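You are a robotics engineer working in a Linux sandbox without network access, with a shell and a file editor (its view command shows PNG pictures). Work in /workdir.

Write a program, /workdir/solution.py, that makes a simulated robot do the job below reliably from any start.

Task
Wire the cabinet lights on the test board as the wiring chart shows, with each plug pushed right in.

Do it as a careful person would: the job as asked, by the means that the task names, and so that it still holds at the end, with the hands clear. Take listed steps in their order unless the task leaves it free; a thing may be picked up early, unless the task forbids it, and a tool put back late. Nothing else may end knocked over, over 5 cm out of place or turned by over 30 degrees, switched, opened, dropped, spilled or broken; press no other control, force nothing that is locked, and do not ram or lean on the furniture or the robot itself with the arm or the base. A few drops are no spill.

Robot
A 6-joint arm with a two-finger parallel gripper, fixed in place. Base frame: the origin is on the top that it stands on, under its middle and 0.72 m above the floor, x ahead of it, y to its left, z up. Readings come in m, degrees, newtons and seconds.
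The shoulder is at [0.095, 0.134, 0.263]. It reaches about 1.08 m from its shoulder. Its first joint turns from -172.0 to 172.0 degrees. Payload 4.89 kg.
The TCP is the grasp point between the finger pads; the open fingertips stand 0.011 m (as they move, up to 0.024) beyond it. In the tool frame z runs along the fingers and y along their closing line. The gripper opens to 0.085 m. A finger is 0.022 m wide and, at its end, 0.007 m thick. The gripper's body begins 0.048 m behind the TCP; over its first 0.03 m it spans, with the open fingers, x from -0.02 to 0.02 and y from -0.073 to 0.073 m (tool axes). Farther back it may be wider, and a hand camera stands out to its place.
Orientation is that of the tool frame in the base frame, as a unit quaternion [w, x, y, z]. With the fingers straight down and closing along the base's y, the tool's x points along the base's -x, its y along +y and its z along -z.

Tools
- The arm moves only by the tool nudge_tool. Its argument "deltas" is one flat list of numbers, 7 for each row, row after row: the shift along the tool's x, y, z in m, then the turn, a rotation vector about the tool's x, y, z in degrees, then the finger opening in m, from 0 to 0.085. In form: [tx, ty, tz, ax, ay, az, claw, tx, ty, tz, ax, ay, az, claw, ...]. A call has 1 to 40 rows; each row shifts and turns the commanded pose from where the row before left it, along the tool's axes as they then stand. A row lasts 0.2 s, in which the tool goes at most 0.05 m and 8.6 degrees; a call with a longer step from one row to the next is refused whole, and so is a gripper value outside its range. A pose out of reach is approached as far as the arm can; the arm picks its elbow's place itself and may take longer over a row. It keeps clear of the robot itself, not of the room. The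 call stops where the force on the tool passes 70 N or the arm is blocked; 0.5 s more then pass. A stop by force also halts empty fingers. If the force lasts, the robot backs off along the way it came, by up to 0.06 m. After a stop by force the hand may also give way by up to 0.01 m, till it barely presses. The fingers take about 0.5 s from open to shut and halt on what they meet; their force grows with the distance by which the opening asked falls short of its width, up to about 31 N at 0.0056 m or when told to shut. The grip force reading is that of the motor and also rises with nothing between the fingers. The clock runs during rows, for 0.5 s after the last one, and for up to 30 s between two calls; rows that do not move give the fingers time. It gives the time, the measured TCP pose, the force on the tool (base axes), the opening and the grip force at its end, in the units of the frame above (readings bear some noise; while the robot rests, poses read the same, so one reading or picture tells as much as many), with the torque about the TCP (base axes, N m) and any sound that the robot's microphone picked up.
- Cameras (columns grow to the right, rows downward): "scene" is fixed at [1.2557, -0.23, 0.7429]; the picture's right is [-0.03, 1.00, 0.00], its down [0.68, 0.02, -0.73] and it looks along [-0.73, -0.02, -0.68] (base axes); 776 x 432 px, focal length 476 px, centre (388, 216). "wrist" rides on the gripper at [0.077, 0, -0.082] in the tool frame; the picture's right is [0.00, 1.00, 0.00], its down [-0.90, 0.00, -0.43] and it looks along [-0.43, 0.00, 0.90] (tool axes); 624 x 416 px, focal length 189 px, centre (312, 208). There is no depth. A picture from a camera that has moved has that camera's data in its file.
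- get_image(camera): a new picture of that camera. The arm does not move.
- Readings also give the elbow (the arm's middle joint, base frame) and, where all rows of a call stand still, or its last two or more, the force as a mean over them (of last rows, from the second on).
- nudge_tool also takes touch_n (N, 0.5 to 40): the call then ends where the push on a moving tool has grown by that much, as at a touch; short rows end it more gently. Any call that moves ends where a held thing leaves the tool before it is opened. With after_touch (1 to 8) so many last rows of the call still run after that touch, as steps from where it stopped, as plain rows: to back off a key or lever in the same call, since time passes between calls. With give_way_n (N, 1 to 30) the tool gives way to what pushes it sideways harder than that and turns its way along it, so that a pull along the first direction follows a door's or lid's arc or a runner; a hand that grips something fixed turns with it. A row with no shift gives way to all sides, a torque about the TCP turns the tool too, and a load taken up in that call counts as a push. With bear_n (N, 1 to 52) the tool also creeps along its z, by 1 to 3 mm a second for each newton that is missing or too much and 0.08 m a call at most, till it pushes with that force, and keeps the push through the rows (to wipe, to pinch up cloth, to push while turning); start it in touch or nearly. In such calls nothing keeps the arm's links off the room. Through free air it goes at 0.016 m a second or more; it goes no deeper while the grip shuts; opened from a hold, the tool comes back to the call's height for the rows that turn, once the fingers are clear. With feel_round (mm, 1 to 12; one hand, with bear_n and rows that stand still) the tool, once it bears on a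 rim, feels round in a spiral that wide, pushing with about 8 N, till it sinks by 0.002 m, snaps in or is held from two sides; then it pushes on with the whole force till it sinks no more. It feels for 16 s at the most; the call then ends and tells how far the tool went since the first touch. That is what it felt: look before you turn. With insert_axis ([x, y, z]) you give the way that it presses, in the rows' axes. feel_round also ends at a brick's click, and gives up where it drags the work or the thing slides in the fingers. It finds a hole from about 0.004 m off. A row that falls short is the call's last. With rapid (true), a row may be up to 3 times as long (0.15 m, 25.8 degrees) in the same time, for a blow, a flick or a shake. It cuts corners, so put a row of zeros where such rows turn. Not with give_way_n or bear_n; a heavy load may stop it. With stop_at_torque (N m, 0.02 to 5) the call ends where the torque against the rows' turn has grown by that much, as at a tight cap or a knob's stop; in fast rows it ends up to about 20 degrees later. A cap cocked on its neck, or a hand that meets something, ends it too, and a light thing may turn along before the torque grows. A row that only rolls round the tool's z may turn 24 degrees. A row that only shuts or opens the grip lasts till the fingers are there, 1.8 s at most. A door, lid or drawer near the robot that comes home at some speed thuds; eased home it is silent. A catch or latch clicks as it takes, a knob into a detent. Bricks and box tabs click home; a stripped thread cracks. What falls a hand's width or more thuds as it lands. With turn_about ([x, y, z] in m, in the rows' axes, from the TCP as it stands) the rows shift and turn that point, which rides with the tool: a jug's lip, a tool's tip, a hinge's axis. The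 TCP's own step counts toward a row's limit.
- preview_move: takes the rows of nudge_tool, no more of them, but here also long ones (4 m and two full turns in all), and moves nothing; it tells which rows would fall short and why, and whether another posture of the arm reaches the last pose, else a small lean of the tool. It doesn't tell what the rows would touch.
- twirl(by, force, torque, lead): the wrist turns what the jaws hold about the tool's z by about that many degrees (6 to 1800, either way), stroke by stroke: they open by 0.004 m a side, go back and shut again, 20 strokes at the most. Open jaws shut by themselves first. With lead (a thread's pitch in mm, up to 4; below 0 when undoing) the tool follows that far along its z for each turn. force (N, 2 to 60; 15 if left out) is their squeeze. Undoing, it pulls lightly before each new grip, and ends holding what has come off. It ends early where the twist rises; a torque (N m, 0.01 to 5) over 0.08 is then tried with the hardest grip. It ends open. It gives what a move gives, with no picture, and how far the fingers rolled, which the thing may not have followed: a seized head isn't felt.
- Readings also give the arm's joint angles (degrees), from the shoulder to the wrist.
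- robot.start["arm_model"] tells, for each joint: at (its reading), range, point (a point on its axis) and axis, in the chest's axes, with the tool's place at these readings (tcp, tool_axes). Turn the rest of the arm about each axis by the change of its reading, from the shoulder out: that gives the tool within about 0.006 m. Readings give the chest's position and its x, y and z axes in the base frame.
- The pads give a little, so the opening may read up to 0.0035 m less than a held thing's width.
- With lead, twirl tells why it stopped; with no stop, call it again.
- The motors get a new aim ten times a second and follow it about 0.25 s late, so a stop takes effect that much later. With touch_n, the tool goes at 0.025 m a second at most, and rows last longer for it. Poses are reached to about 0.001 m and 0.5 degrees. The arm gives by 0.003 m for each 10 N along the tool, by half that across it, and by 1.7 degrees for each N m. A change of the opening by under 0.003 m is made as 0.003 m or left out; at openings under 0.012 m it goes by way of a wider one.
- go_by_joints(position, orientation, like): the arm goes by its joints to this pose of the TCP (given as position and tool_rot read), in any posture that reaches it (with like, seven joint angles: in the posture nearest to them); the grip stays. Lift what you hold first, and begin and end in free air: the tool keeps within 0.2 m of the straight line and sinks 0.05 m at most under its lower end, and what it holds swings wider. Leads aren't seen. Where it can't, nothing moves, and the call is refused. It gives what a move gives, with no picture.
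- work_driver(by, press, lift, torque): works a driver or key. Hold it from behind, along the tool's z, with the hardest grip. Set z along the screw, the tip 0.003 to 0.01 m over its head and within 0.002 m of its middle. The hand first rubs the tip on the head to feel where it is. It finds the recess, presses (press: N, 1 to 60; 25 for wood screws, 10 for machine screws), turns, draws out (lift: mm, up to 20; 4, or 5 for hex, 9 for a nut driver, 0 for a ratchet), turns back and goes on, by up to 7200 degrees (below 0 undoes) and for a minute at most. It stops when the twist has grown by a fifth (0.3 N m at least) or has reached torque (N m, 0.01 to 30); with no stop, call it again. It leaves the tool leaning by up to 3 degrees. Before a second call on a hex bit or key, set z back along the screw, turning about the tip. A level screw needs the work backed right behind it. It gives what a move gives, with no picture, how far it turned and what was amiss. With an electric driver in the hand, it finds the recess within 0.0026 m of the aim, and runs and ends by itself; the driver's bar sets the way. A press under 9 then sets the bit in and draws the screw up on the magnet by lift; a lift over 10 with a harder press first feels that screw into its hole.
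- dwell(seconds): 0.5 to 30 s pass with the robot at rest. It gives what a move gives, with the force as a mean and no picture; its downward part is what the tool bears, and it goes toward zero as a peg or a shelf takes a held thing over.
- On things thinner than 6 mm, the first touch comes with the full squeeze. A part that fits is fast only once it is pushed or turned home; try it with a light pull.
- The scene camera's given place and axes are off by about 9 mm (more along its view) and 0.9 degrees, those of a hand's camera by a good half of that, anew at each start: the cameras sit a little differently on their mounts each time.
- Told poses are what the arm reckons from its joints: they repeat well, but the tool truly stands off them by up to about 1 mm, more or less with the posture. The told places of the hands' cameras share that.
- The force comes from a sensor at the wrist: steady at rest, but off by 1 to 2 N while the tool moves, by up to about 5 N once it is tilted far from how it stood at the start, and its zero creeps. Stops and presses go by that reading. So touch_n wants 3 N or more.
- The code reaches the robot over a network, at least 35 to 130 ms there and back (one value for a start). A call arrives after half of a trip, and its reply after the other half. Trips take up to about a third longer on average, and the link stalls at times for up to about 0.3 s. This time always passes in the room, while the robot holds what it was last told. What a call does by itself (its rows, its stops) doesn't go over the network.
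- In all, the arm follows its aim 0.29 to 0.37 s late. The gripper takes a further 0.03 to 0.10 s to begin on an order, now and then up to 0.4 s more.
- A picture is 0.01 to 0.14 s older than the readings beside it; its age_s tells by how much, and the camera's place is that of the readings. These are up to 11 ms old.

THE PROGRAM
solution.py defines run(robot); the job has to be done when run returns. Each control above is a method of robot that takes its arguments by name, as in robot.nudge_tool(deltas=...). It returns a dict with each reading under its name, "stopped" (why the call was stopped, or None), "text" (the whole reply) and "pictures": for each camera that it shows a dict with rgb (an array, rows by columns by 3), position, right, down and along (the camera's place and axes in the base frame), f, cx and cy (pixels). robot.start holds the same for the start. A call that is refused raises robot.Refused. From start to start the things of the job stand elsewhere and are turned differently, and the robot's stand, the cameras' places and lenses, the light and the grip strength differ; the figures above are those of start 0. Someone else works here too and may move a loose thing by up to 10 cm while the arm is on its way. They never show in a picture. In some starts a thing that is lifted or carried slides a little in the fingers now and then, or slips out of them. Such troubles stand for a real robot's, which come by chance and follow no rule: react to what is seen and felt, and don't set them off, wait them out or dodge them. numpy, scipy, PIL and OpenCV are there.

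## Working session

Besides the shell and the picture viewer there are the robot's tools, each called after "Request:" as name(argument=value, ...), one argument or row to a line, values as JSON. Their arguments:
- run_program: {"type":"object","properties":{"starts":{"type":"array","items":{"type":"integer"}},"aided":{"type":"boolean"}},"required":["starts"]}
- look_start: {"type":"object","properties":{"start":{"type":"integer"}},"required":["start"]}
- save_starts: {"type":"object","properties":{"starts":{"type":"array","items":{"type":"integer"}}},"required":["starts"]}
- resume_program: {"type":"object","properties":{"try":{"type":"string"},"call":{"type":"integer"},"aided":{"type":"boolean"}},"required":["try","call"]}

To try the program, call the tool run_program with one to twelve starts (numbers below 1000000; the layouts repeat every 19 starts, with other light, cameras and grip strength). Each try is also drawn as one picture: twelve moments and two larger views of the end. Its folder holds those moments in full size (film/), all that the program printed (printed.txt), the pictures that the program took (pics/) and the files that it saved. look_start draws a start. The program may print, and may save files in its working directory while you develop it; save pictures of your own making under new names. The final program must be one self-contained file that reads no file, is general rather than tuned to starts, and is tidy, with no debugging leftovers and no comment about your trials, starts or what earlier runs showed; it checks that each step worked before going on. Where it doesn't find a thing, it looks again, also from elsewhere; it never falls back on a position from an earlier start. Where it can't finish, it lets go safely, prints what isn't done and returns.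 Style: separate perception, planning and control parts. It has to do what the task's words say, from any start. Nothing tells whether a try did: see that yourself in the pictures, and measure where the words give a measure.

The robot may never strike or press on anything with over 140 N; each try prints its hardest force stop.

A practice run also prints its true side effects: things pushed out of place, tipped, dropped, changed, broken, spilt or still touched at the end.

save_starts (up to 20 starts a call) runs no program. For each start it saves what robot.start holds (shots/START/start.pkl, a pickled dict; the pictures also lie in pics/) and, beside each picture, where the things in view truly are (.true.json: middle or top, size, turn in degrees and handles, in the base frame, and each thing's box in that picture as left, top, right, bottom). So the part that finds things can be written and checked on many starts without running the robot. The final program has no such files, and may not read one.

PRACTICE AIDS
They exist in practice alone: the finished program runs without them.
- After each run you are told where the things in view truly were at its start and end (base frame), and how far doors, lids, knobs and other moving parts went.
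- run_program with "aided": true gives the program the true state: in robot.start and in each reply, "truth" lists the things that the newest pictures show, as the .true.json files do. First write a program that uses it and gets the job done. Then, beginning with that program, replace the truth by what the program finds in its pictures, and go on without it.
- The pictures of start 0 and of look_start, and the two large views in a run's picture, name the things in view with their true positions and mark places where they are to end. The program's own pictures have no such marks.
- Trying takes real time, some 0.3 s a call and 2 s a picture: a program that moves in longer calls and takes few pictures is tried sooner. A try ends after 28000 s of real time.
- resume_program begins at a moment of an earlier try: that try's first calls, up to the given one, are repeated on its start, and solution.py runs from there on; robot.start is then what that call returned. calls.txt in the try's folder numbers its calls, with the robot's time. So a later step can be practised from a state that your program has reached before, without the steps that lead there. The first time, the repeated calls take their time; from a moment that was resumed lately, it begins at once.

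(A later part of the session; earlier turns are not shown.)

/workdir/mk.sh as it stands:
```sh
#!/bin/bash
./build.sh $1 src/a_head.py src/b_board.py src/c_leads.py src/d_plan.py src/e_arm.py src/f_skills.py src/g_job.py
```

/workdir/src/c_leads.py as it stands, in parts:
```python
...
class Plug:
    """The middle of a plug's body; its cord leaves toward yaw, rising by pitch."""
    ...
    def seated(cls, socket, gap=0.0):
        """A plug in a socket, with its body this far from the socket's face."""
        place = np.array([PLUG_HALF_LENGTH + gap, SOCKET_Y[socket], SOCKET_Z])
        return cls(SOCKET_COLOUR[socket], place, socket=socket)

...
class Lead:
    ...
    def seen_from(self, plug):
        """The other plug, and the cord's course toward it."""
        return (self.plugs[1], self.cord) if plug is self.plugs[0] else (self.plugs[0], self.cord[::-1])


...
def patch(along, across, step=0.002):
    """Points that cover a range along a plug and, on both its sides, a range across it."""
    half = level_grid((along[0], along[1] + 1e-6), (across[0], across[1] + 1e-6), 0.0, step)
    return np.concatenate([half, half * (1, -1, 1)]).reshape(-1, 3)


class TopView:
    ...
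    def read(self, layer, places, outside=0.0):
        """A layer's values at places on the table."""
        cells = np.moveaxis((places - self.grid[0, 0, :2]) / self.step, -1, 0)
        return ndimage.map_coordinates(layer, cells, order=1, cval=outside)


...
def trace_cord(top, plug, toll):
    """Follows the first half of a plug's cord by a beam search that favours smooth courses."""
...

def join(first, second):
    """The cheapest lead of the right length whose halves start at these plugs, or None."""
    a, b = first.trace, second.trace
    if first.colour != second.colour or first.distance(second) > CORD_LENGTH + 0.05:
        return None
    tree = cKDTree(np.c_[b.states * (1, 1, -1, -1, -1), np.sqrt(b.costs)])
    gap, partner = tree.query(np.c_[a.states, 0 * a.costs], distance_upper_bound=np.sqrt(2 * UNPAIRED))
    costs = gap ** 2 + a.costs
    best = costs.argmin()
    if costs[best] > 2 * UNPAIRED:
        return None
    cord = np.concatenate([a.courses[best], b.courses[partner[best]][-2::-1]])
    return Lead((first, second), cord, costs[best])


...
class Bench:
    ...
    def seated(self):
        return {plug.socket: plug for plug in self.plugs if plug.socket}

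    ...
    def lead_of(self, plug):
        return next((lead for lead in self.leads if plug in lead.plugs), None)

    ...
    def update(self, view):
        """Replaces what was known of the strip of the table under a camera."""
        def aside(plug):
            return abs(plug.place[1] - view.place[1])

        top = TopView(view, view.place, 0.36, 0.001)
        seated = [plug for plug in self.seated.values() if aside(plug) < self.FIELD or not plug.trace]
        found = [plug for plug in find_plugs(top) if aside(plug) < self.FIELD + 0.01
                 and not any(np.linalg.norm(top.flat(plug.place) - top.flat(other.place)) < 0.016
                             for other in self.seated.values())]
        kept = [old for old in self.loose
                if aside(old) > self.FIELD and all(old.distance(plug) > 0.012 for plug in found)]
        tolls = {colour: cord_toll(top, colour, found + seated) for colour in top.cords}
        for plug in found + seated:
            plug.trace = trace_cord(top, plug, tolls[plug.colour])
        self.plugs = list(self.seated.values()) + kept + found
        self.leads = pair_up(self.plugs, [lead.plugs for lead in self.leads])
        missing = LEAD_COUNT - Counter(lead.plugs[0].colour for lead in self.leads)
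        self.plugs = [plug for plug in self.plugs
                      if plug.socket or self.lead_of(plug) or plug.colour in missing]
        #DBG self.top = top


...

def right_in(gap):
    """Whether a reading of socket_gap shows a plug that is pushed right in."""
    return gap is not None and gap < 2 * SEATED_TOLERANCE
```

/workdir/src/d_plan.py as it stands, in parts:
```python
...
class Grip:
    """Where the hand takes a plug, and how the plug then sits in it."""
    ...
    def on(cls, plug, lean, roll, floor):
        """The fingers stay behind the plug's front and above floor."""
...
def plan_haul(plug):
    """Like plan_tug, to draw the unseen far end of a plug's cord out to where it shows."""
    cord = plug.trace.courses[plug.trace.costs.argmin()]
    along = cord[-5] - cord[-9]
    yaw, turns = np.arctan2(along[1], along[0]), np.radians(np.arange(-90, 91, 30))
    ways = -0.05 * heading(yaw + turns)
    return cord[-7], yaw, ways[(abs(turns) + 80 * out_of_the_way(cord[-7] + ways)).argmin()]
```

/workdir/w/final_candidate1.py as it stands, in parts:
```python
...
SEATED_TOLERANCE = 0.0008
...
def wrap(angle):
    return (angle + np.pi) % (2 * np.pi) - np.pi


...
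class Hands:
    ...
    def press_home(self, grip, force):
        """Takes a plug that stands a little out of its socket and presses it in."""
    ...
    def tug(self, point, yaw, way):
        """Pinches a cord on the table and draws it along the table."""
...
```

```bash
cd /workdir && cat src/d_plan.py src/e_arm.py
```

```text
# ======================================================================================
# Planning
# ======================================================================================

CARRY_HEIGHT, TRAVEL_HEIGHT, CLEAR_HEIGHT = 0.042, 0.145, 0.2
HALF_BASELINE = 0.05
USUAL_LEAN, FIRM_LEAN = np.radians([20, 8])


def leans_and_rolls(best_lean):
    """The ways to tip the hand, from the best one to those that only serve to reach."""
    ways = [(lean, 0) for lean in (0, 8, 20, 30, 38)]
    ways += [(lean, side * roll) for roll in (7, 13, 19, 25) for lean in (15, 0) for side in (1, -1)]
    return sorted(np.radians(ways), key=lambda way: abs(way[0] - best_lean) + 10 * abs(way[1]))


class Linkage:
    """The arm's build, which tells what a pose in the base frame asks of it."""

    def __init__(self, start):
        model = start["arm_model"]
        points, axes = np.array(model["point"]), np.array(model["axis"])
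        self.shoulder = points[0] + start["chest position"]
        self.side_offset = (points[5] - points[0]) @ axes[1]
        self.wrist_link = (points[5] - points[6]) @ axes[5]
        self.hand_length = (model["tcp"] - points[5]) @ axes[6]
        self.span = np.linalg.norm(np.cross(np.diff(points[2:5], axis=0), axes[1]), axis=1).sum()

    def swing(self, place):
        """The first joint's angle with the wrist at this place."""
        x, y, _ = place - self.shoulder
        return np.arctan2(y, x) - np.arcsin(min(self.side_offset / np.hypot(x, y), 1.0))

    def spare(self, place, axes):
        """How much farther the arm could stretch than it does at this pose."""
        wrist = place - self.hand_length * axes[:, 2]
        across = turn_z(self.swing(wrist))[:, 1]
        link = np.cross(axes[:, 2], across)
        forearm_end = wrist - self.side_offset * across - self.wrist_link * link / np.linalg.norm(link)
        return self.span - np.linalg.norm(forearm_end - self.shoulder)


@dataclass
class Move:
    """Bring a plug to a socket or, without a socket, back to the table."""
    cost: float
    plug: Plug
    socket: Optional[str]


@dataclass
class Grip:
    """Where the hand takes a plug, and how the plug then sits in it."""
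    hand: Hand
    lean: float
    hold: np.ndarray

    @classmethod
    def on(cls, plug, lean, roll, floor):
        """The fingers stay behind the plug's front and above floor."""
        hand = Hand(plug.place, plug.yaw, lean - plug.pitch, roll)
        tip = np.array([0.0055 - PLUG_HALF_LENGTH + FINGER_HALF_WIDTH * np.cos(lean), 0.0,
                        0.0015 - PLUG_HALF_WIDTH + FINGER_HALF_WIDTH * np.sin(lean)])
        hand = hand.stepped(*tip @ Hand(tip, 0.0, lean).axes - (0.0, 0.0, FINGER_REACH))
        slope = hand.axes[2]
        lowest = (hand.place[2] + FINGER_REACH * slope[2]
                  - abs(slope[:2]) @ (FINGER_HALF_WIDTH, OPENING / 2 + FINGER_THICKNESS))
        hand = hand.stepped(z=max(floor - lowest, 0.0) / slope[2])
        rolled_up = PLUG_HALF_WIDTH * (abs(np.sin(roll)) + np.cos(roll) - 1)
        return cls(hand, lean, (plug.place - hand.place) @ hand.axes - (0.0, 0.0, rolled_up))

    def taken_at(self, hand):
        """The grip as it comes out if the fingers shut at this pose instead."""
        shift = (hand.place - self.hand.place) @ self.hand.axes
        return Grip(hand, self.lean, self.hold - shift * (1, 0, 1))

    def placing(self, place, yaw=0.0):
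        """The hand's pose with the plug level and its middle at this place."""
        return Hand(place, yaw, self.lean).stepped(*-self.hold)

    def plug_place(self, hand):
        return hand.stepped(*self.hold).place


def clear_of_board(hand):
    """Whether the open fingers stay in front of the modules at this pose."""
    extent = (-FINGER_HALF_WIDTH, FINGER_HALF_WIDTH), (-0.03, 0.03), (-0.025, FINGER_REACH)
    return all(hand.stepped(*corner).place[0] > 0.0 for corner in itertools.product(*extent))


def close_views(plug, variant):
    """Pairs of poses before the board for a close look at a plug, the best pair first."""
    along, change = np.arctan(np.tan(plug.yaw)), 0.015 * (variant % 3)
    for yaw, lean in ((along, USUAL_LEAN), (along, 0.0), (along + np.pi, 0.0)):
        hand = Grip.on(replace(plug, yaw=yaw), lean, 0.0, 0.0).hand.stepped(x=change - 0.06, z=-0.07 - change)
        hand = hand.shifted(x=max(0.03 + HALF_BASELINE * abs(np.sin(yaw)) - hand.place[0], 0.0))
        yield [hand.stepped(y=side * HALF_BASELINE) for side in (-1, 1)]


def shows_whole(hand, plug):
    """Whether the wrist camera would see a plug from its pin to its cord at this pose."""
    points = plug.at(patch((-0.028, 0.036), (0.008, 0.008), 0.016))
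    right, down, depth = (((points - hand.place) @ hand.axes - CAMERA_ON_HAND) @ CAMERA_AXES).T
    return past_hand(right / depth, down / depth).all()


def way_to(grip, place):
    """The hand's poses from a grip over the other things and down to a place for the plug."""
    above = grip.placing((*place[:2], CARRY_HEIGHT))
    return [grip.hand.at_height(max(above.place[2], grip.hand.place[2] + 0.012)), above, grip.placing(place)]


def before_socket(socket, gap):
    """The place of a plug's middle with its pin's tip this far before a socket."""
    return Plug.seated(socket, PIN_LENGTH[SOCKET_COLOUR[socket]] + gap).place


def body_points(plug):
    return plug.at(patch((-0.020, 0.020), (0.0, 0.0), 0.004).tolist()
                   + patch((-0.012, 0.012), (0.005, 0.005), 0.004).tolist())[:, :2]


def surroundings(bench, plug, own_stretch=0.04):
    """Points on the other plugs, and on all cords but the stretch next to this plug."""
    bodies = [body_points(other) for other in bench.plugs if other is not plug]
    cords = [lead.cord for lead in bench.leads if plug not in lead.plugs]
    if lead := bench.lead_of(plug):
        cords.append(lead.seen_from(plug)[1][round(own_stretch / 0.004):])
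    return (np.concatenate(part + [np.empty((0, 2))]) for part in (bodies, cords))


def crowding(bench, plug, pose=None):
    """What is in the fingers' way at a plug: "plug", "cord across", "cord beside" or None."""
    def within(points, start, end, half_width):
        along, across = (pose or plug).local(points).T
        return ((along > start) & (along < end) & (abs(across) < half_width)).any()

    bodies, cords = surroundings(bench, plug)
    span = OPENING / 2 + FINGER_THICKNESS
    if within(bodies, -0.011, 0.015, span + 0.001):
        return "plug"
    if within(cords, -0.012, PLUG_HALF_LENGTH + RELIEF_LENGTH + 0.004, PLUG_HALF_WIDTH):
        return "cord across"
    if within(cords, -0.014, 0.018, span + 0.004):
        return "cord beside"
    return None


def hanging_loop(sockets):
    """About the course that a cord takes between two sockets."""
    y, other_y = (SOCKET_Y[socket] for socket in sockets)
    start, part = 2 * PLUG_HALF_LENGTH + RELIEF_LENGTH, np.linspace(0, 1, 60)[:, None]
    reach = start + (CORD_LENGTH - 0.45 * abs(y - other_y)) / 1.55
    corners = np.array([(start, y), (reach, y), (reach, other_y), (start, other_y)])
    return sum(weight * part ** k * (1 - part) ** (3 - k) * corners[k]
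               for k, weight in enumerate((1, 3, 3, 1)))


def untwisted(lead):
    """A lead's plugs in the order along the board that leaves its cord without a twist."""
    first, second = lead.plugs
    steps = np.diff(lead.cord[::3], axis=0)
    angles = np.unwrap(np.r_[first.yaw, np.arctan2(steps[:, 1], steps[:, 0]), second.yaw + np.pi])
    return (first, second) if angles[-1] - second.yaw > 0 else (second, first)


def missing_links(bench):
    """The rows of the chart for which no lead is seen between the two sockets."""
    wired = [{plug.socket for plug in lead.plugs} for lead in bench.leads]
    return [row for row in CHART if set(row[1:]) not in wired]


def possible_moves(bench):
    """The moves that bring the wiring nearer to the chart, each with how risky it is."""
    hindrance = {"plug": 12.0, "cord across": 9.0, "cord beside": 1.0, None: 0.0}
    seated = bench.seated
    for lead in bench.leads:
        for plug, other in (lead.plugs, lead.plugs[::-1]):
            goal = PARTNER.get(other.socket)
            if goal and goal not in seated and not plug.socket:
                yield Move(hindrance[crowding(bench, plug)] - 6.0, plug, goal)
            if goal and plug.socket != goal and (plug.socket or goal in seated) and lead.certainty > 20:
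                yield Move(20.0, plug if plug.socket else other, None)
    for colour in LEAD_COUNT:
        leads = [lead for lead in bench.leads
                 if all(plug.colour == colour and not plug.socket for plug in lead.plugs)]
        links = [sorted(ends, key=SOCKET_Y.get) for shade, *ends in CHART
                 if shade == colour and not seated.keys() & ends]
        if not leads or not links:
            continue
        apart = np.subtract.outer([sum(plug.place[1] for plug in lead.plugs) for lead in leads],
                                  [sum(map(SOCKET_Y.get, ends)) for ends in links])
        for i, k in zip(*linear_sum_assignment(apart ** 2)):
            lead, sockets = leads[i], links[k]
            loop, plugs = hanging_loop(sockets), untwisted(lead)
            covered = sum(ramp(cdist(loop, body_points(plug)).min(), 0.025, 0.008)
                          for plug in bench.loose if plug not in plugs)
            for side, plug, other, socket in zip((-1, 1), plugs, plugs[::-1], sockets):
                room = side * (SOCKET_Y[socket] - other.place[1])
                yield Move(hindrance[crowding(bench, plug)] + 0.4 * hindrance[crowding(bench, other)]
                           + 3.0 * covered + 3.0 * ramp(room, 0.06, 0.01) + 4.0 * (lead.certainty < 10),
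                           plug, socket)


def free_spot(bench, plug):
    """A place near a plug's own where it can be laid down clear of everything else."""
    spots = level_grid((0.07, 0.2), (plug.place[1] - 0.06, plug.place[1] + 0.06), PLUG_HALF_WIDTH, 0.01)
    spots = spots.reshape(-1, 3)
    others = np.concatenate([*surroundings(bench, plug, 0.15), [(1.0, 0.0)]])
    room = np.minimum(cdist(spots[:, :2], others).min(1), 0.035)
    return spots[(room - 0.1 * np.linalg.norm(spots - plug.place, axis=1)).argmax()]


def out_of_the_way(places):
    """How far places lie outside the part of the table where plugs are easy to take."""
    return np.linalg.norm(places - np.clip(places, (0.05, -0.43), (0.19, 0.32)), axis=-1)


def pinch_on(point, yaw, lean, roll):
    """The hand's pose with its shut fingertips on the table at a point."""
    return Hand((*point, FINGER_HALF_WIDTH * np.sin(lean)), yaw, lean, roll).stepped(z=-FINGER_REACH)


def plan_tug(bench, plug):
    """A free bit of a plug's cord, its direction, and the way to draw it to free the plug."""
    cord = plug.trace.courses[plug.trace.costs.argmin()]
    others = np.concatenate([*surroundings(bench, plug, 0.15), [(1.0, 0.0)]])
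    picks = np.arange(3, 26)
    room = np.minimum(cdist(cord[picks], others).min(1), 0.02)
    room -= 0.1 * out_of_the_way(cord[picks]) + (cord[picks, 0] < 0.035)
    best = picks[(room - 0.0002 * picks).argmax()]
    along = cord[best + 2] - cord[best - 2]
    yaw, turns = np.arctan2(along[1], along[0]), np.radians(np.arange(-180, 180, 30))
    ways = 0.04 * heading(yaw + turns)
    return cord[best], yaw, ways[(abs(turns) + 80 * out_of_the_way(plug.place[:2] + ways)).argmin()]


def plan_haul(plug):
    """Like plan_tug, to draw the unseen far end of a plug's cord out to where it shows."""
    cord = plug.trace.courses[plug.trace.costs.argmin()]
    along = cord[-5] - cord[-9]
    yaw, turns = np.arctan2(along[1], along[0]), np.radians(np.arange(-90, 91, 30))
    ways = -0.05 * heading(yaw + turns)
    return cord[-7], yaw, ways[(abs(turns) + 80 * out_of_the_way(cord[-7] + ways)).argmin()]


# ======================================================================================
# Control: the arm
# ======================================================================================

class Arm:
    """Moves the hand through poses given in the board frame, and takes its pictures."""

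    STEP, TURN, ROWS, SPARE = 0.045, np.radians(8.2), 40, 0.008

    def __init__(self, robot):
        self.robot, self.frame, self.mount = robot, Frame(), np.zeros(6)
        self.reading = robot.start
        self.opening = min(self.reading["width"], 0.085)
        self.aim = self._measured()
        self.linkage, self.heard = Linkage(robot.start), ""

    def _measured(self):
        w, x, y, z = self.reading["tool_rot"]
        return np.array(self.reading["position"]), Rotation.from_quat([x, y, z, w]).as_matrix()

    @property
    def pose(self):
        """Where the hand is."""
        return Hand.from_axes(*self.frame.from_base(*self._measured()))

    @property
    def target(self):
        """Where the hand was last told to be."""
        return Hand.from_axes(*self.frame.from_base(*self.aim))

    @property
    def force(self):
        return turn_z(-self.frame.yaw) @ self.reading["ft_force"]

    @property
    def width(self):
        return self.reading["width"]

    def wrist_angle(self, hand):
        """The last joint's angle with the hand upright at this place and yaw."""
        place, _ = self.frame.to_base(hand.place, hand.axes)
        return wrap(self.linkage.swing(place) - self.frame.yaw - hand.yaw)

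    def too_far(self, hand, margin=0.0):
        return self.linkage.spare(*self.frame.to_base(hand.place, hand.axes)) < self.SPARE + margin

    def drawn_in(self, hand, margin=0.0):
        """The pose, moved toward the shoulder till it lies by a margin within easy reach."""
        shoulder, _ = self.frame.from_base(self.linkage.shoulder, np.eye(3))
        while self.too_far(hand, margin):
            hand = hand.shifted(*0.002 * (shoulder - hand.place))
        return hand

    def _rows(self, legs, longest_turn=TURN):
        """Rows along the legs (hand, opening, longest step), and the aim that each leaves."""
        start, (place, axes), rows, aims = self.target, self.aim, [], []
        for goal, opening, step in legs:
            turn = wrap(goal.yaw - start.yaw)
            wrist_turn = self.wrist_angle(goal) - self.wrist_angle(start)
            turn += 2 * np.pi * np.round((-wrist_turn - turn) / (2 * np.pi))
            shift = goal.place - start.place
            turns = np.array([turn, goal.lean - start.lean, goal.roll - start.roll])
            count = int(max(np.linalg.norm(shift) / step, np.linalg.norm(turns) / longest_turn)) + 1
            for part in np.arange(1, count + 1) / count:
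                hand = Hand(start.place + part * shift, *(start.yaw, start.lean, start.roll) + part * turns)
                new_place, new_axes = self.frame.to_base(hand.place, hand.axes)
                spin = Rotation.from_matrix(axes.T @ new_axes).as_rotvec()
                spin *= min(1.0, 1.04 * longest_turn / (np.linalg.norm(spin) + 1e-9))
                rows.append([*(axes.T @ (new_place - place)), *np.degrees(spin), opening])
                place, axes = new_place, axes @ Rotation.from_rotvec(spin).as_matrix()
                aims.append((place, axes))
            start = goal
        return rows, aims

    def leg(self, hand, opening=None, step=STEP):
        return hand, self.opening if opening is None else opening, step

    def follow(self, *legs, pressing=False, **options):
        """Runs the legs; tells whether the hand got to their end."""
        rows, aims = self._rows(legs)
        for first in range(0, len(rows), self.ROWS):
            part = rows[first:first + self.ROWS]
            self.reading = self.robot.nudge_tool(deltas=[float(v) for row in part for v in row], **options)
            self.aim, self.opening = aims[first + len(part) - 1], part[-1][6]
            self.heard += str(self.reading.get("heard", ""))
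            #DBG dbg_move(self)
            place, axes = self._measured()
            off = place - self.aim[0]
            twist = Rotation.from_matrix(self.aim[1].T @ axes).as_rotvec()
            astray = np.linalg.norm(off) > 0.004 or np.linalg.norm(twist) > np.radians(2)
            if self.reading["stopped"] or (astray and not pressing):
                self.aim = place, axes
                return False
            if not pressing:
                drift = Rotation.from_rotvec(0.3 * twist).as_matrix()
                self.aim = self.aim[0] + 0.4 * off, self.aim[1] @ drift
        return True

    def move(self, hand, opening=None, step=STEP, **options):
        return self.follow(self.leg(hand, opening, step), **options)

    def go(self, *hands, opening=None, **options):
        """Moves through the poses and settles at the last."""
        return self.follow(*(self.leg(hand, opening) for hand in hands + hands[-1:]), **options)

    def visit(self, hand, opening=OPENING):
        """Takes the open hand to a pose by way of the air over the cords, which may stand up in
        loops. If that fails, it gets clear, turns well within reach and feels its way there."""
        over = [self.drawn_in(pose.backed_up(TRAVEL_HEIGHT)) for pose in (self.target, hand)]
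        if self.go(*over, hand, opening=opening):
            return True
        self.lift_clear()
        inner = self.drawn_in(self.target, 0.1)
        return self.go(inner, replace(hand, place=inner.place), hand, opening=opening, touch_n=CORD_PULL)

    def lift_clear(self):
        """Feels its way up till no plugged-in cord could still hang on a finger.

        One that does is given slack, so that it falls off."""
        for _ in range(4):
            if self.move(self.drawn_in(self.target.backed_up(CLEAR_HEIGHT)), touch_n=CORD_PULL):
                return
            slack = 0.04 * self.force / max(np.linalg.norm(self.force), 2.0)
            self.move(self.target.shifted(*slack).backed_up(0.075), step=0.01)

    def grasp(self, opening):
        """Shuts or opens the fingers where the hand is."""
        return self.move(self.target, opening, pressing=True)

    def reaches(self, hands):
        """Whether the arm could go through these poses from where it is."""
        rows, _ = self._rows([self.leg(hand, step=0.2) for hand in hands], np.radians(40))
        reply = self.robot.preview_move(deltas=[float(v) for row in rows for v in row])
        return "fall short" not in reply["text"]

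    def picture(self, camera="wrist"):
        picture = self.robot.get_image(camera=camera)["pictures"][camera]
        #DBG dbg_picture(self, picture, camera)
        return picture

    def view(self):
        return View(self.picture(), self.frame, self.mount)
```

```bash
cd /workdir && cat src/f_skills.py src/g_job.py
```

```text
# ======================================================================================
# Control: handling plugs
# ======================================================================================

class Hands:
    """Takes plugs, pushes them into sockets and lays them down."""

    SEARCH = 0.003 * np.array([(0, 0), (0, -1), (0, 1), (-1, 0), (1, 0), (0, -2), (0, 2),
                               (-1, -1), (1, -1), (-1, 1), (1, 1)])
    STIFFNESS, HARDEST_PUSH = 3300.0, 55.0

    def __init__(self, arm):
        self.arm, self.offsets, self.tight = arm, {}, set()

    def holds_plug(self):
        return self.arm.opening == 0 and 0.008 < self.arm.width < 0.014

    def approach(self, socket):
        """Where a plug is brought to before it is pushed into a socket."""
        return before_socket(socket, 0.008) + self.socket_offset(socket)

    def choose_grip(self, plug, socket, crowded):
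        """The best grip with which the arm can bring a plug to a socket, or None.

        Among cords the fingers stay above them, and then hold firmly only if nearly upright."""
        goal = self.approach(socket)
        for lean, roll in leans_and_rolls(FIRM_LEAN if crowded or socket in self.tight else USUAL_LEAN):
            grip = Grip.on(plug, lean, roll, 0.004 if crowded else 0.0015)
            end = grip.placing(goal).shifted(x=-0.03)
            way = [grip.hand.stepped(z=-0.04), grip.hand.stepped(z=0.003), *way_to(grip, goal)]
            if clear_of_board(grip.hand) and self.arm.reaches(way + [end, end.stepped(z=-0.04)]):
                return grip
        return None

    def take(self, grip):
        """Shuts the fingers on a plug, a little higher if they land on something.

        Gives the grip as it came out, or None with the hand open and up again."""
        arm = self.arm
        if arm.visit(grip.hand.stepped(z=-0.04)) and arm.go(grip.hand.stepped(z=-0.016), touch_n=6):
            if not arm.move(grip.hand, step=0.005, touch_n=5):
                arm.move(arm.pose.stepped(z=-0.001))
            if np.linalg.norm(arm.pose.place - grip.hand.place) < 0.004:
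                arm.grasp(0.0)
                if self.holds_plug():
                    return grip.taken_at(arm.pose)
        self.let_go()
        return None

    def relax(self):
        """Takes the load off the hand where it is."""
        arm = self.arm
        arm.follow(arm.leg(arm.pose, step=0.004), arm.leg(arm.pose), pressing=True)

    def let_go(self):
        arm = self.arm
        arm.grasp(OPENING)
        arm.move(arm.target.stepped(z=-0.04))

    def carry(self, grip, socket):
        """Brings the held plug before a socket, or back again if a cord goes taut on the way."""
        arm = self.arm
        arrived = arm.go(*way_to(grip, self.approach(socket)), touch_n=CORD_PULL)
        if not arrived and self.holds_plug():
            arm.go(grip.hand.at_height(arm.target.place[2]))
        return arrived and self.holds_plug()

    def lay_down(self, grip, spot):
        """Puts the held plug on the table, or just lets go if none is held."""
        arm = self.arm
        if self.holds_plug():
            above = grip.placing((*spot[:2], CARRY_HEIGHT))
            arm.go(arm.target.at_height(above.place[2]), above, above.shifted(z=-0.015),
                   touch_n=CORD_PULL)
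        self.put_down()

    def put_down(self):
        """Lowers a held plug till it touches something, and lets go."""
        if self.holds_plug():
            self.arm.move(self.arm.target.at_height(FINGER_REACH + 0.003), step=0.005, touch_n=4)
        self.let_go()
        self.arm.lift_clear()

    def socket_offset(self, socket):
        """How far a socket is expected off its nominal place, going by those already filled."""
        weights = {other: np.exp(-abs(SOCKET_Y[other] - SOCKET_Y[socket]) / 0.15) for other in self.offsets}
        total = sum(weight * self.offsets[other] for other, weight in weights.items())
        return total / (sum(weights.values()) + 0.5) + np.zeros(3)

    def insert(self, grip, socket):
        """Finds the socket with the held plug and pushes the plug in.

        Tells whether the plug was left there; if not, it is still held, clear of the socket."""
        arm = self.arm
        for aside in self.SEARCH:
            mouth = before_socket(socket, 0.0) + self.socket_offset(socket) + (0.0, *aside)
            arm.follow(arm.leg(grip.placing(mouth).shifted(x=0.004), step=0.01),
                       arm.leg(grip.placing(mouth).shifted(x=0.003)))
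            outcome = self.push(grip, mouth[0], PIN_LENGTH[SOCKET_COLOUR[socket]])
            #DBG dbg('push', socket, aside, outcome)
            if outcome != "in" and self.holds_plug():
                self.draw_back(grip, mouth[0] + (0.004 if outcome == "missed" else 0.012))
            if outcome == "in" or not self.holds_plug():
                self.relax()
                offset = grip.plug_place(arm.pose) - Plug.seated(socket).place
                if outcome == "in" and np.linalg.norm(offset) < 0.0025:
                    self.offsets[socket] = offset
                #DBG dbg('offset', socket, np.round(offset * 1000, 1))
                self.let_go()
                return True
            if outcome == "jammed":
                self.tight.add(socket)
                break
        return False

    def advance(self, step):
        """Pushes the held plug a step toward the board; tells whether it is still held."""
        arm = self.arm
        return arm.move(arm.target.shifted(x=-step), step=0.002, pressing=True) and self.holds_plug()

    def push(self, grip, mouth, pin_length):
        """Pushes in short steps till the plug is "in", has "missed" the hole or is "jammed"."""
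        arm, depth, step, firm = self.arm, -0.003, 0.008, np.inf
        arm.heard, idle = "", arm.force[0]
        while self.advance(step):
            last, depth = depth, mouth - grip.plug_place(arm.pose)[0]
            force, still = arm.force[0] - idle, depth - last < 0.0005
            if "snap" in arm.heard:
                if still and force > firm:
                    break
                firm, step = min(firm, force + 4.0), 0.0025
            elif (depth < 0.001 and force > 9) or (depth < 0.004 and force > 20 and still):
                return "missed"
            else:
                step = 0.0035
            step = min(step, (self.HARDEST_PUSH - force) / self.STIFFNESS)
            if step < 0.001 or depth > pin_length + 0.004:
                break
        return "in" if "snap" in arm.heard else "jammed"

    def press_home(self, grip, force):
        """Takes a plug that stands a little out of its socket and presses it in."""
        arm, grip = self.arm, self.take(grip)
        if grip:
            idle = arm.force[0]
            while (self.advance(0.003) and arm.force[0] - idle < force
                   and grip.plug_place(arm.pose)[0] > PLUG_HALF_LENGTH - 0.004):
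                pass
            self.relax()
            self.let_go()

    def draw_back(self, grip, x):
        """Pulls the held plug straight back till its middle is at x."""
        arm = self.arm
        for _ in range(4):
            short = x - grip.plug_place(arm.pose)[0]
            if short < 0.0015:
                break
            goal = arm.pose.place[0] + min(short, 0.012) + max(-arm.force[0], 0.0) / self.STIFFNESS
            arm.move(arm.target.shifted(x=goal - arm.target.place[0]), step=0.004, pressing=True)

    def tug(self, point, yaw, way):
        """Pinches a cord on the table and draws it along the table."""
        def feasible(hand):
            poses = [hand.shifted(z=0.05), hand.shifted(z=-0.003), hand.shifted(*way)]
            return clear_of_board(hand) and arm.reaches(poses)

        arm = self.arm
        pinches = (pinch_on(point, yaw, lean, roll) for lean, roll in leans_and_rolls(0.0))
        pinch = next(filter(feasible, pinches), None)
        #DBG dbg('tug', pinch, way)
        if not pinch:
            return
        if arm.visit(pinch.shifted(z=0.05), 0.016) and arm.go(pinch.shifted(z=0.012), touch_n=6):
            arm.move(pinch.shifted(z=-0.002), step=0.003, touch_n=4)
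            arm.move(arm.pose.shifted(z=0.001))
            arm.grasp(0.0)
            raised = arm.target.shifted(z=0.002)
            arm.follow(arm.leg(raised), arm.leg(raised.shifted(*way), step=0.005), touch_n=6)
        self.let_go()
        arm.lift_clear()


# ======================================================================================
# The job
# ======================================================================================

class Job:
    """Looks, chooses the next move, makes it, and looks again, till the chart is met."""

    SWEEPS = ((0.24, -0.03, -0.3), (-0.4, -0.17, 0.08, 0.33), (0.18, -0.1, -0.35))

    def __init__(self, robot):
        self.arm, self.bench = Arm(robot), Bench()
        self.hands = Hands(self.arm)
        self.sweeps = itertools.cycle(self.SWEEPS)
        self.setbacks, self.leans, self.home = [], dict.fromkeys(SOCKET_Y, USUAL_LEAN), {}

    def rise(self, height):
        """Goes up and outward alike, which keeps the upper arm from swinging back."""
        arm = self.arm
        up = max(height - arm.pose.place[2], 0.0)
        outward = heading(np.radians(arm.reading["joint angles"][0]) - arm.frame.yaw)
        arm.move(arm.drawn_in(arm.target.shifted(*up * outward, up), 0.06))

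    def find_board(self):
        """Finds the board roughly from afar, then exactly, along with the wrist camera's seat."""
        arm, scene = self.arm, self.arm.reading["pictures"]["scene"]
        self.rise(0.3)
        rough = spot_board(scene) or spot_board(arm.picture("scene"))
        if not rough:
            x, y, _ = View(scene).on_level(np.array([(scene["cx"], scene["cy"])]), 0.0)[0]
            rough = Frame(x, y, arm.pose.yaw)
        for attempt in range(3):
            arm.frame = rough
            arm.go(arm.target.at_height(max(arm.target.place[2], 0.3)),
                   arm.drawn_in(Hand((0.04, 0.05 * attempt, 0.3)), 0.06), opening=OPENING)
            seen = spot_board(arm.picture(), from_hand=True) or spot_board(arm.picture("scene"))
            if seen:
                rough = arm.frame = seen
                if self.measure_board(0.125 + 0.015 * attempt):
                    return True
        return False

    def measure_board(self, height):
        def camera_over(y, yaw=0.0):
            return arm.drawn_in(Hand((*(-0.035, y) + CAMERA_ON_HAND[0] * heading(yaw), height), yaw), 0.015)

        arm, pictures = self.arm, []
        turned = min((camera_over(0.02 * s, s * np.pi / 2) for s in (-1, 1)),
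                     key=lambda hand: abs(arm.wrist_angle(hand)))
        for hand in (turned, camera_over(-0.22), camera_over(0.0), camera_over(0.23)):
            arm.go(hand)
            pictures.append(arm.picture())
        mount = fit_mount(pictures, arm.frame)
        frame = mount is not None and fit_board(pictures[1:], arm.frame, mount)
        #DBG dbg('board', frame, mount)
        if frame:
            arm.frame, arm.mount = frame, mount
        return bool(frame)

    def glance(self, y, height=0.183):
        """Looks at the strip of the table round y."""
        arm = self.arm
        arm.visit(arm.drawn_in(Hand((0.172, np.clip(y, -0.4, 0.33), height))))
        self.bench.update(arm.view())
        #DBG dbg_bench(self.bench)

    def sweep(self):
        """Looks at the whole table, from other places each time."""
        stations = next(self.sweeps)
        for y in sorted(stations, reverse=bool(self.arm.pose.place[1] > 0)):
            self.glance(y)

    def look_closely(self, plug):
        """A plug's exact pose from two close views, or None if it does not lie as expected."""
        arm, tops = self.arm, []
        for pair in close_views(plug, self.setbacks_of(plug)):
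            shift = max((arm.drawn_in(hand).place - hand.place for hand in pair), key=np.linalg.norm)
            hands = sorted((hand.shifted(*shift) for hand in pair),
                           key=lambda hand: np.linalg.norm(hand.place - arm.pose.place))
            if all(shows_whole(hand, plug) for hand in hands) and arm.reaches(hands):
                break
        for hand in hands:
            arm.visit(hand)
            tops.append(TopView(arm.view(), plug.place, 0.07, 0.0005))
            #DBG dbg_tag('close', plug.colour, plug.place, plug.yaw)
        guesses = [found for top in tops for found in find_plugs(top) if found.colour == plug.colour
                   and found.distance(plug) < 0.015 and np.cos(found.yaw - plug.yaw) > 0.5]
        fits = [fit_plug(tops, guess) for guess in guesses]
        pose, misfit = min(fits, key=lambda fit: fit[1], default=(None, 1.0))
        #DBG dbg('close', [(np.round(p.place * 1000, 1).tolist(), round(np.degrees(p.yaw), 1), round(np.degrees(p.pitch), 1), round(m, 3), p.free) for p, m in fits[:1]])
        return pose if misfit < 0.3 else None

    def gap_at(self, socket):
        """How far the plug stands out of a socket, or None if two looks show none in it."""
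        arm = self.arm
        for camera in ((0.0, SOCKET_Y[socket], 0.18), (0.004, SOCKET_Y[socket] - 0.004, 0.17)):
            hands = [Hand(camera, 0.0, *tilt).stepped(*-CAMERA_ON_HAND)
                     for tilt in leans_and_rolls(self.leans[socket])]
            hand = min(hands, key=lambda hand: arm.too_far(hand.backed_up(TRAVEL_HEIGHT)))
            arm.visit(hand)
            if np.linalg.norm(arm.pose.place - hand.place) < 0.025:
                gap = socket_gap(arm.view(), socket)
                #DBG dbg_tag('seat', socket, 20); dbg('gap', socket, gap and round(gap * 1000, 2))
                if gap is not None:
                    return gap
        return None

    def secure(self, socket):
        """Checks that a plug is right in, and presses it if not; tells whether it is in."""
        gap = self.gap_at(socket)
        for force in (32.0, 45.0):
            if gap is not None and gap > SEATED_TOLERANCE:
                self.hands.press_home(Grip.on(Plug.seated(socket, gap), self.leans[socket], 0.0, 0.0), force)
                gap = self.gap_at(socket)
        plug = self.bench.seated[socket]
        self.home[socket] = right_in(gap)
        if gap is None or gap > PIN_LENGTH[plug.colour] / 2:
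            self.bench.forget(plug)
        if gap is not None and not self.home[socket]:
            self.unplug(plug, gap)
        return self.home[socket]

    def setbacks_of(self, plug):
        return sum(plug.distance(earlier) < 0.01 for earlier in self.setbacks)

    def plug_in(self, plug, socket):
        """Tries to bring a loose plug home in a socket."""
        bench, hands, tries = self.bench, self.hands, self.setbacks_of(plug)
        pose = self.look_closely(plug)
        if not pose and tries < 2:
            return False
        if pose and pose.stuck_in:
            bench.seat(plug, pose.stuck_in)
            return self.secure(plug.socket)
        crowd = pose and crowding(bench, plug, pose)
        grip = pose and hands.choose_grip(pose, socket, bool(crowd))
        #DBG dbg('crowd', crowd, pose and pose.raised, grip and np.degrees([grip.lean, grip.hand.roll]))
        if not grip or tries % 3 == 2 or (crowd in ("plug", "cord across") and not pose.raised and tries < 2):
            hands.tug(*plan_tug(bench, plug))
            return False
        grip = hands.take(grip)
        if not grip:
            return False
        if not (hands.carry(grip, socket) and hands.insert(grip, socket)):
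            hands.lay_down(grip, free_spot(bench, plug))
            return False
        bench.seat(plug, socket)
        self.leans[socket] = grip.lean
        return self.secure(socket)

    def unplug(self, plug, gap=0.0):
        """Tries to take a plug out of its socket and lay it on the table."""
        hands = self.hands
        grip = hands.take(Grip.on(Plug.seated(plug.socket, gap), self.leans[plug.socket], 0.0, 0.0))
        if not grip:
            return False
        hands.draw_back(grip, before_socket(plug.socket, 0.01)[0])
        drawn = hands.holds_plug()
        hands.lay_down(grip, free_spot(self.bench, plug))
        if drawn:
            self.bench.forget(plug)
        return drawn

    def next_move(self):
        def cost(move):
            travel = abs(move.plug.place[1] - self.arm.pose.place[1])
            return move.cost + 2.0 * travel + 4.0 * self.setbacks_of(move.plug)

        moves = [move for move in possible_moves(self.bench) if self.setbacks_of(move.plug) < 7]
        return min(moves, key=cost, default=None)

    def make(self, move):
        """Makes a move and looks at what came of it."""
        #DBG dbg('MOVE', round(move.cost, 1), move.plug.colour, move.plug.place.round(3), round(np.degrees(move.plug.yaw)), move.socket)
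        plug, lead = move.plug, self.bench.lead_of(move.plug)
        involved = [end.place[1] for end in lead.plugs] + [SOCKET_Y.get(move.socket, plug.place[1])]
        if not (self.plug_in(plug, move.socket) if move.socket else self.unplug(plug)):
            self.setbacks.append(plug)
        self.glance((min(involved) + max(involved)) / 2)

    def take_stock(self):
        """Looks again where the plugs seen are more or fewer than the chart needs."""
        bench = self.bench
        if len(bench.plugs) > len(SOCKET_Y):
            for plug in bench.unpaired:
                if plug.socket:
                    self.secure(plug.socket)
        if len(bench.plugs) != len(SOCKET_Y):
            self.sweep()

    def all_secure(self):
        sockets = sorted(SOCKET_Y, key=SOCKET_Y.get, reverse=bool(self.arm.pose.place[1] > 0))
        return all(map(self.secure, sockets))

    def search(self, attempt):
        """Looks for the cords' unseen ends in the sockets where they belong and all over the
        table. If that has not helped before, it first draws one of them out."""
        bench, unpaired = self.bench, self.bench.unpaired
        for socket in (PARTNER[plug.socket] for plug in unpaired if plug.socket):
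            if socket not in bench.seated and right_in(self.gap_at(socket)):
                bench.plugs.append(Plug.seated(socket))
        if attempt > 1 and unpaired and len(bench.seated) < len(SOCKET_Y):
            self.hands.tug(*plan_haul(unpaired[attempt % len(unpaired)]))
        self.sweep()

    def wire(self):
        """Works till every lead has been seen right in its sockets, or the attempts are spent."""
        searches = 0
        for _ in range(60):
            self.take_stock()
            if move := self.next_move():
                self.make(move)
                searches = 0
            elif not missing_links(self.bench):
                if self.all_secure():
                    return
            elif searches < 5:
                searches += 1
                self.search(searches)
            else:
                return

    def clear_hands(self):
        arm = self.arm
        if arm.opening == 0:
            self.hands.put_down()
        arm.visit(arm.drawn_in(arm.target.backed_up(0.16), 0.03))

    def undone(self):
        missing = missing_links(self.bench)
        return [f"{row[0]} lead {row[1]} - {row[2]}" for row in CHART
                if row in missing or not all(map(self.home.get, row[1:]))]


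def run(robot):
    job = Job(robot)
    try:
        if job.find_board():
            job.wire()
        else:
            print("The test board was not found.")
    except robot.Refused as refusal:
        print("The robot refused a move:", refusal)
    finally:
        #DBG dbg_save()
        job.clear_hands()
    undone = job.undone()
    print("Not done: " + "; ".join(undone) if undone else "All leads are plugged in as the chart shows.")
```

View /workdir/start0/pics/000_scene.png

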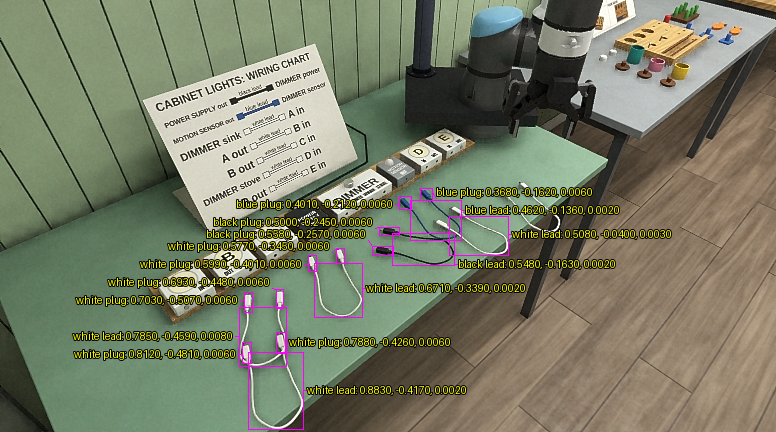

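```bash
cd /workdir && cp -r src src_cand1 && python3 - <<'E'
import re
def sub(path, old, new):
    s = open(path).read()
    assert s.count(old) == 1, (path, old, s.count(old))
    open(path, 'w').write(s.replace(old, new))

sub('src/d_plan.py', "patch((-0.020, 0.020), (0.0, 0.0), 0.004)", "patch((-0.021, 0.023), (0.0, 0.0), 0.004)")

sub('src/c_leads.py', '''def join(first, second):''', '''def right_way_round(top, plug, toll):
    """A traced plug as it is, or turned end for end if a cord clearly leaves its other end."""
    cost = plug.trace.costs.min()
    if cost < 12.0:
        return plug
    turned = replace(plug, yaw=wrap(plug.yaw + np.pi))
    turned.trace = trace_cord(top, turned, toll)
    #DBG if turned.trace.costs.min() < 0.4 * cost: dbg('turned', plug.colour, plug.place.round(3), round(cost, 1), round(turned.trace.costs.min(), 1))
    return turned if turned.trace.costs.min() < 0.4 * cost else plug


def join(first, second):''')
sub('src/c_leads.py', '''        self.plugs = list(self.seated.values()) + kept + found
''', '''        found = [right_way_round(top, plug, tolls[plug.colour]) for plug in found]
        self.plugs = list(self.seated.values()) + kept + found
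''')
sub('src/c_leads.py', '''def right_in(gap):''', '''def doubtful(gap):
    """Whether a reading of socket_gap shows a plug a little out, or deeper in than one can be."""
    return gap is not None and not -3 * SEATED_TOLERANCE < gap < SEATED_TOLERANCE


def right_in(gap):''')

sub('src/g_job.py', '''            if gap is not None and gap > SEATED_TOLERANCE:
                self.hands.press_home(Grip.on(Plug.seated(socket, gap), self.leans[socket], 0.0, 0.0), force)
''', '''            if doubtful(gap):
                grip = Grip.on(Plug.seated(socket, max(gap, 0.0)), self.leans[socket], 0.0, 0.0)
                self.hands.press_home(grip, force)
''')
sub('src/g_job.py', '''        if not pose and tries < 2:
            return False
''', '''        if not pose and tries < 2:
            return False
        if not pose and tries % 2:
            hands.tug(*plan_haul(bench.lead_of(plug).seen_from(plug)[0]))
            return False
''')
E
diff -r src_cand1 src; cat w/rep.py; cat w/fault.sh; grep -n "get_image" runs/029_start227/calls.txt | sed -n '40,80p'
```

```text
diff -r src_cand1/c_leads.py src/c_leads.py
270a271,281
> def right_way_round(top, plug, toll):
>     """A traced plug as it is, or turned end for end if a cord clearly leaves its other end."""
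>     cost = plug.trace.costs.min()
>     if cost < 12.0:
>         return plug
>     turned = replace(plug, yaw=wrap(plug.yaw + np.pi))
>     turned.trace = trace_cord(top, turned, toll)
>     #DBG if turned.trace.costs.min() < 0.4 * cost: dbg('turned', plug.colour, plug.place.round(3), round(cost, 1), round(turned.trace.costs.min(), 1))
>     return turned if turned.trace.costs.min() < 0.4 * cost else plug
> 
> 
365a377
>         found = [right_way_round(top, plug, tolls[plug.colour]) for plug in found]
390a403,407
> 
> 
> def doubtful(gap):
>     """Whether a reading of socket_gap shows a plug a little out, or deeper in than one can be."""
>     return gap is not None and not -3 * SEATED_TOLERANCE < gap < SEATED_TOLERANCE
diff -r src_cand1/d_plan.py src/d_plan.py
121c121
<     return plug.at(patch((-0.020, 0.020), (0.0, 0.0), 0.004).tolist()
---
>     return plug.at(patch((-0.021, 0.023), (0.0, 0.0), 0.004).tolist()
diff -r src_cand1/g_job.py src/g_job.py
113,114c113,115
<             if gap is not None and gap > SEATED_TOLERANCE:
<                 self.hands.press_home(Grip.on(Plug.seated(socket, gap), self.leans[socket], 0.0, 0.0), force)
---
>             if doubtful(gap):
>                 grip = Grip.on(Plug.seated(socket, max(gap, 0.0)), self.leans[socket], 0.0, 0.0)
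>                 self.hands.press_home(grip, force)
131a133,135
>             return False
>         if not pose and tries % 2:
>             hands.tug(*plan_haul(bench.lead_of(plug).seen_from(plug)[0]))
from yaw import *
def pic(p):
    d=json.load(open(p)); d={k:np.array(v) if isinstance(v,list) else v for k,v in d.items()}
    d['rgb']=cv2.imread(p[:-4]+'png')[...,::-1].copy(); d['n']=int(os.path.basename(p).split('_')[0]); return d
r='runs/029_start227'
P=[pic(p) for p in sorted(glob.glob(r+'/pics/*wrist.json'),key=lambda p:int(os.path.basename(p).split('_')[0]))][1:]
fr=S.spot_board(P[0],from_hand=True); m=S.fit_mount(P[1:5],fr); fr=S.fit_board(P[2:5],fr,m)
b=S.Bench(); b.plugs=[S.Plug.seated(s) for s in S.SOCKET_Y if s!='POWER SUPPLY out']; tops=[]; ims=[]
for p in P[5:]:
    if not 379<=p['n']<=476: continue
    v=S.View(p,fr,m)
    if v.place[2]>0.24:
        b.update(v); tops=[]
        print(p['n'],[(q.colour,(q.place[:2]*1000).round().tolist(),round(np.degrees(q.yaw)),round(float(q.doubt),2),b.lead_of(q) and round(b.lead_of(q).cost),S.crowding(b,q)) for q in b.loose])
    elif b.loose:
        plug=b.loose[0]; tops.append(S.TopView(v,plug.place,0.07,0.0005))
        im=bgr(tops[-1].view.sample(tops[-1].grid)); cv2.putText(im,str(p['n']),(2,20),0,0.6,(0,0,255),2); ims.append(cv2.resize(im,(210,210)))
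        if len(tops)==2:
            gs=[f for t in tops for f in S.find_plugs(t) if f.colour==plug.colour and f.distance(plug)<0.015 and np.cos(f.yaw-plug.yaw)>0.5]
            print('   close',[((f.place*1000).round().tolist(),round(np.degrees(f.yaw)),round(float(mm),2),f.stuck_in) for f,mm in (S.fit_plug(tops,g) for g in gs)])
            pt,yaw,way=S.plan_tug(b,plug); print('   tug',pt.round(3),round(np.degrees(yaw)),way.round(3),[S.clear_of_board(S.pinch_on(pt,yaw,l,ro)) for l,ro in S.leans_and_rolls(0.0)].count(True))
mont(ims,6)
#!/bin/bash
cd /workdir; ./mk.sh dbg; sed "s/__FAULTS__/$1/" src/x_fault.py >> solution.py; python3 -m py_compile solution.py
213:213 321.9 s get_image
216:216 326.0 s get_image
218:218 328.2 s get_image
238:238 357.8 s get_image
240:240 359.9 s get_image
243:243 364.6 s get_image
245:245 367.0 s get_image
263:263 396.0 s get_image
265:265 398.2 s get_image
268:268 402.7 s get_image
270:270 405.1 s get_image
287:287 433.0 s get_image
289:289 435.2 s get_image
292:292 440.1 s get_image
294:294 442.5 s get_image
311:311 469.0 s get_image
313:313 471.2 s get_image
316:316 475.7 s get_image
318:318 478.1 s get_image
335:335 505.8 s get_image
337:337 508.0 s get_image
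340:340 511.9 s get_image
342:342 514.3 s get_image
355:355 537.9 s get_image
357:357 542.2 s get_image
359:359 546.4 s get_image
361:361 550.8 s get_image
363:363 554.3 s get_image
366:366 558.8 s get_image
368:368 561.2 s get_image
382:382 585.8 s get_image
385:385 589.5 s get_image
387:387 591.5 s get_image
389:389 593.7 s get_image
392:392 597.5 s get_image
394:394 599.9 s get_image
396:396 602.3 s get_image
399:399 606.2 s get_image
401:401 608.6 s get_image
403:403 611.0 s get_image
406:406 614.7 s get_image
```

```bash
cd /workdir && ./mk.sh final && cd w && python3 rep.py 2>&1 | tail -40; cd ..; awk 'length>110' solution.py; grep -n "DBG\|dbg" solution.py; python3 -m pyflakes solution.py 2>&1 | head
```

```text
Traceback (most recent call last):
  File "/workdir/w/rep.py", line 7, in <module>
    fr=S.spot_board(P[0],from_hand=True); m=S.fit_mount(P[1:5],fr); fr=S.fit_board(P[2:5],fr,m)
                    ~^^^
IndexError: list index out of range
python3.13: No module named pyflakes
```

```bash
cd /workdir && python3 w/rep.py 2>&1 | tail -40
```

```text
379 [('black', [45.0, -54.0], -8, 0.14, 9, 'cord beside')]
   close [([44.0, -54.0, 6.0], -10, 0.07, None), ([44.0, -54.0, 6.0], -10, 0.07, None)]
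   tug [ 0.126 -0.068] 1 [0.04 0.  ] 21
399 []
401 []
403 [('black', [43.0, -59.0], -15, 0.49, 23, 'plug')]
405 [('black', [43.0, -56.0], -8, 0.0, 3, 'plug')]
407 [('black', [43.0, -56.0], -8, 0.0, 3, 'plug')]
   close [([38.0, -58.0, 11.0], -4, 0.04, None), ([42.0, -58.0, 9.0], -12, 0.06, None)]
   tug [ 0.121 -0.067] -9 [ 0.039 -0.007] 21
427 [('black', [43.0, -61.0], -172, 0.38, 80, 'plug')]
   close []
   tug [-0.01  -0.079] -119 [ 0.021 -0.034] 0
434 [('black', [45.0, -61.0], -172, 0.43, 80, 'plug')]
   close []
   tug [-0.016 -0.037] 88 [0.001 0.04 ] 0
442 [('black', [45.0, -60.0], -172, 0.35, 80, 'plug')]
   close []
   tug [-0.016 -0.037] 90 [0.   0.04] 0
449 [('black', [45.0, -60.0], -172, 0.43, 80, 'plug')]
   close []
   tug [-0.019 -0.039] 92 [-0.001  0.04 ] 0
456 [('black', [45.0, -61.0], -172, 0.33, 80, 'plug')]
   close []
   tug [-0.016 -0.037] 88 [0.001 0.04 ] 0
463 [('black', [45.0, -61.0], -172, 0.43, 80, 'plug')]
466 [('black', [45.0, -61.0], -172, 0.43, 80, 'plug')]
468 []
470 []
472 []
474 []
476 []
```

```bash
cd /workdir && cat w/yaw.py | head -20; cat w/flip.py; grep -n "right_way_round" solution.py
```

```text
from lib import *
import importlib.util, os
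spec=importlib.util.spec_from_file_location('S','/workdir/w/final_candidate1.py'); S=importlib.util.module_from_spec(spec); sys.modules['S']=S; spec.loader.exec_module(S)
def yaw_of(v,s):
    y=S.SOCKET_Y[s]; grid=S.level_grid((0.004,0.021),(y-0.012,y+0.012),0.032,0.0002); g=S.greenness(v.sample(grid))
    bg=np.median(np.r_[g[:,:10].ravel(),g[:,-10:].ravel()]); b=np.median(g[:,50:70]); w=np.clip(((bg-g)/(bg-b)-0.3)/0.4,0,1); w[:,:14]=0; w[:,-14:]=0
    c=(w*(grid[...,1]-y)).sum(1)/w.sum(1); k,o=np.polyfit(grid[:,0,0],c,1)
    return np.degrees(k),(o+k*0.013)*1000
if __name__=='__main__':
    allv=[]
    for r in sys.argv[1:]:
        out={}
        for i,e in enumerate(load(r+'/log.pkl')):
            if e['tag'] and e['tag'][0]=='seat':
                v=S.View(e['pic'],S.Frame(*e['frame']),e['mount']); out.setdefault(e['tag'][1],[]).append((i,*yaw_of(v,e['tag'][1])))
        med=np.median([l[-1][1] for l in out.values()])
        for s,l in out.items():
            allv.append(l[-1][1]-med)
            if abs(l[-1][1]-med)>1.6: print(r,s,[(i,round(a-med,1),round(o,1)) for i,a,o in np.array(l).tolist()])
    print(len(allv),np.percentile(np.abs(allv),[50,90,99]))
from yaw import *
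from dataclasses import replace
from multiprocessing import Pool
def pic(p):
    d=json.load(open(p)); d={k:np.array(v) if isinstance(v,list) else v for k,v in d.items()}
    d['rgb']=cv2.imread(p[:-4]+'png')[...,::-1].copy(); d['n']=int(os.path.basename(p).split('_')[0]); return d
def one(r,i,v,seated):
    out=[]; top=S.TopView(v,v.place,0.36,0.001); se=[S.Plug.seated(s) for s in seated]
    found=[p for p in S.find_plugs(top) if abs(p.place[1]-v.place[1])<0.22 and not any(np.linalg.norm(top.flat(p.place)-top.flat(o.place))<0.016 for o in se)]
    tolls={c:S.cord_toll(top,c,found+se) for c in top.cords}
    for p in found:
        a=S.trace_cord(top,p,tolls[p.colour]).costs.min()
        b=S.trace_cord(top,replace(p,yaw=S.wrap(p.yaw+np.pi)),tolls[p.colour]).costs.min() if a>10 else np.nan
        im=None
        if b<a:
            im=bgr(v.sample(S.level_grid((p.place[0]-0.06,p.place[0]+0.06),(p.place[1]-0.06,p.place[1]+0.06),0.006,0.0008)))[:150,:150].copy()
            cv2.line(im,(75,75),(int(75+28*np.sin(p.yaw)),int(75+28*np.cos(p.yaw))),(0,0,255),1); cv2.putText(im,'%s:%d %.0f>%.0f'%(r.split('start')[1],i,a,b),(2,146),0,0.4,(0,0,255),1)
        out.append((r,i,p.colour,p.doubt,a,b,im))
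    return out
def job(r):
    cv2.setNumThreads(1); out=[]
    if os.path.exists(r+'/log.pkl'):
        for i,e in enumerate(load(r+'/log.pkl')):
            if e['tag'] and e['tag'][0]=='glance': out+=one(r,i,S.View(e['pic'],S.Frame(*e['frame']),e['mount']),e['tag'][1])
    else:
        P=[pic(p) for p in sorted(glob.glob(r+'/pics/*wrist.json'),key=lambda p:int(os.path.basename(p).split('_')[0]))][1:]
        fr=S.spot_board(P[0],from_hand=True); m=S.fit_mount(P[1:5],fr); fr=S.fit_board(P[2:5],fr,m); se=set()
        for p in P[5:]:
            v=S.View(p,fr,m); s=min(S.SOCKET_Y,key=lambda s:abs(S.SOCKET_Y[s]-v.place[1]))
            if abs(v.place[0])<0.015 and abs(v.place[2]-0.18)<0.02 and abs(v.place[1]-S.SOCKET_Y[s])<0.012 and v.axes[1,0]>0.85:
                if S.socket_gap(v,s) is not None: se.add(s)
            elif v.place[2]>0.24: out+=one(r,p['n'],v,se)
    return out
if __name__=='__main__':
    res=sum(Pool(2).map(job,sys.argv[1:],1),[]); pickle.dump(res,open('w/flip.pkl','wb'))
    a=np.array([x[4] for x in res]); print(len(a),np.percentile(a,[50,90,95,99]),(a>10).sum(),(a>20).sum())
    ims=[x[6] for x in res if x[6] is not None]; print(len(ims)); mont(ims[:80],10)
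619:def right_way_round(top, plug, toll):
724:        found = [right_way_round(top, plug, tolls[plug.colour]) for plug in found]
```

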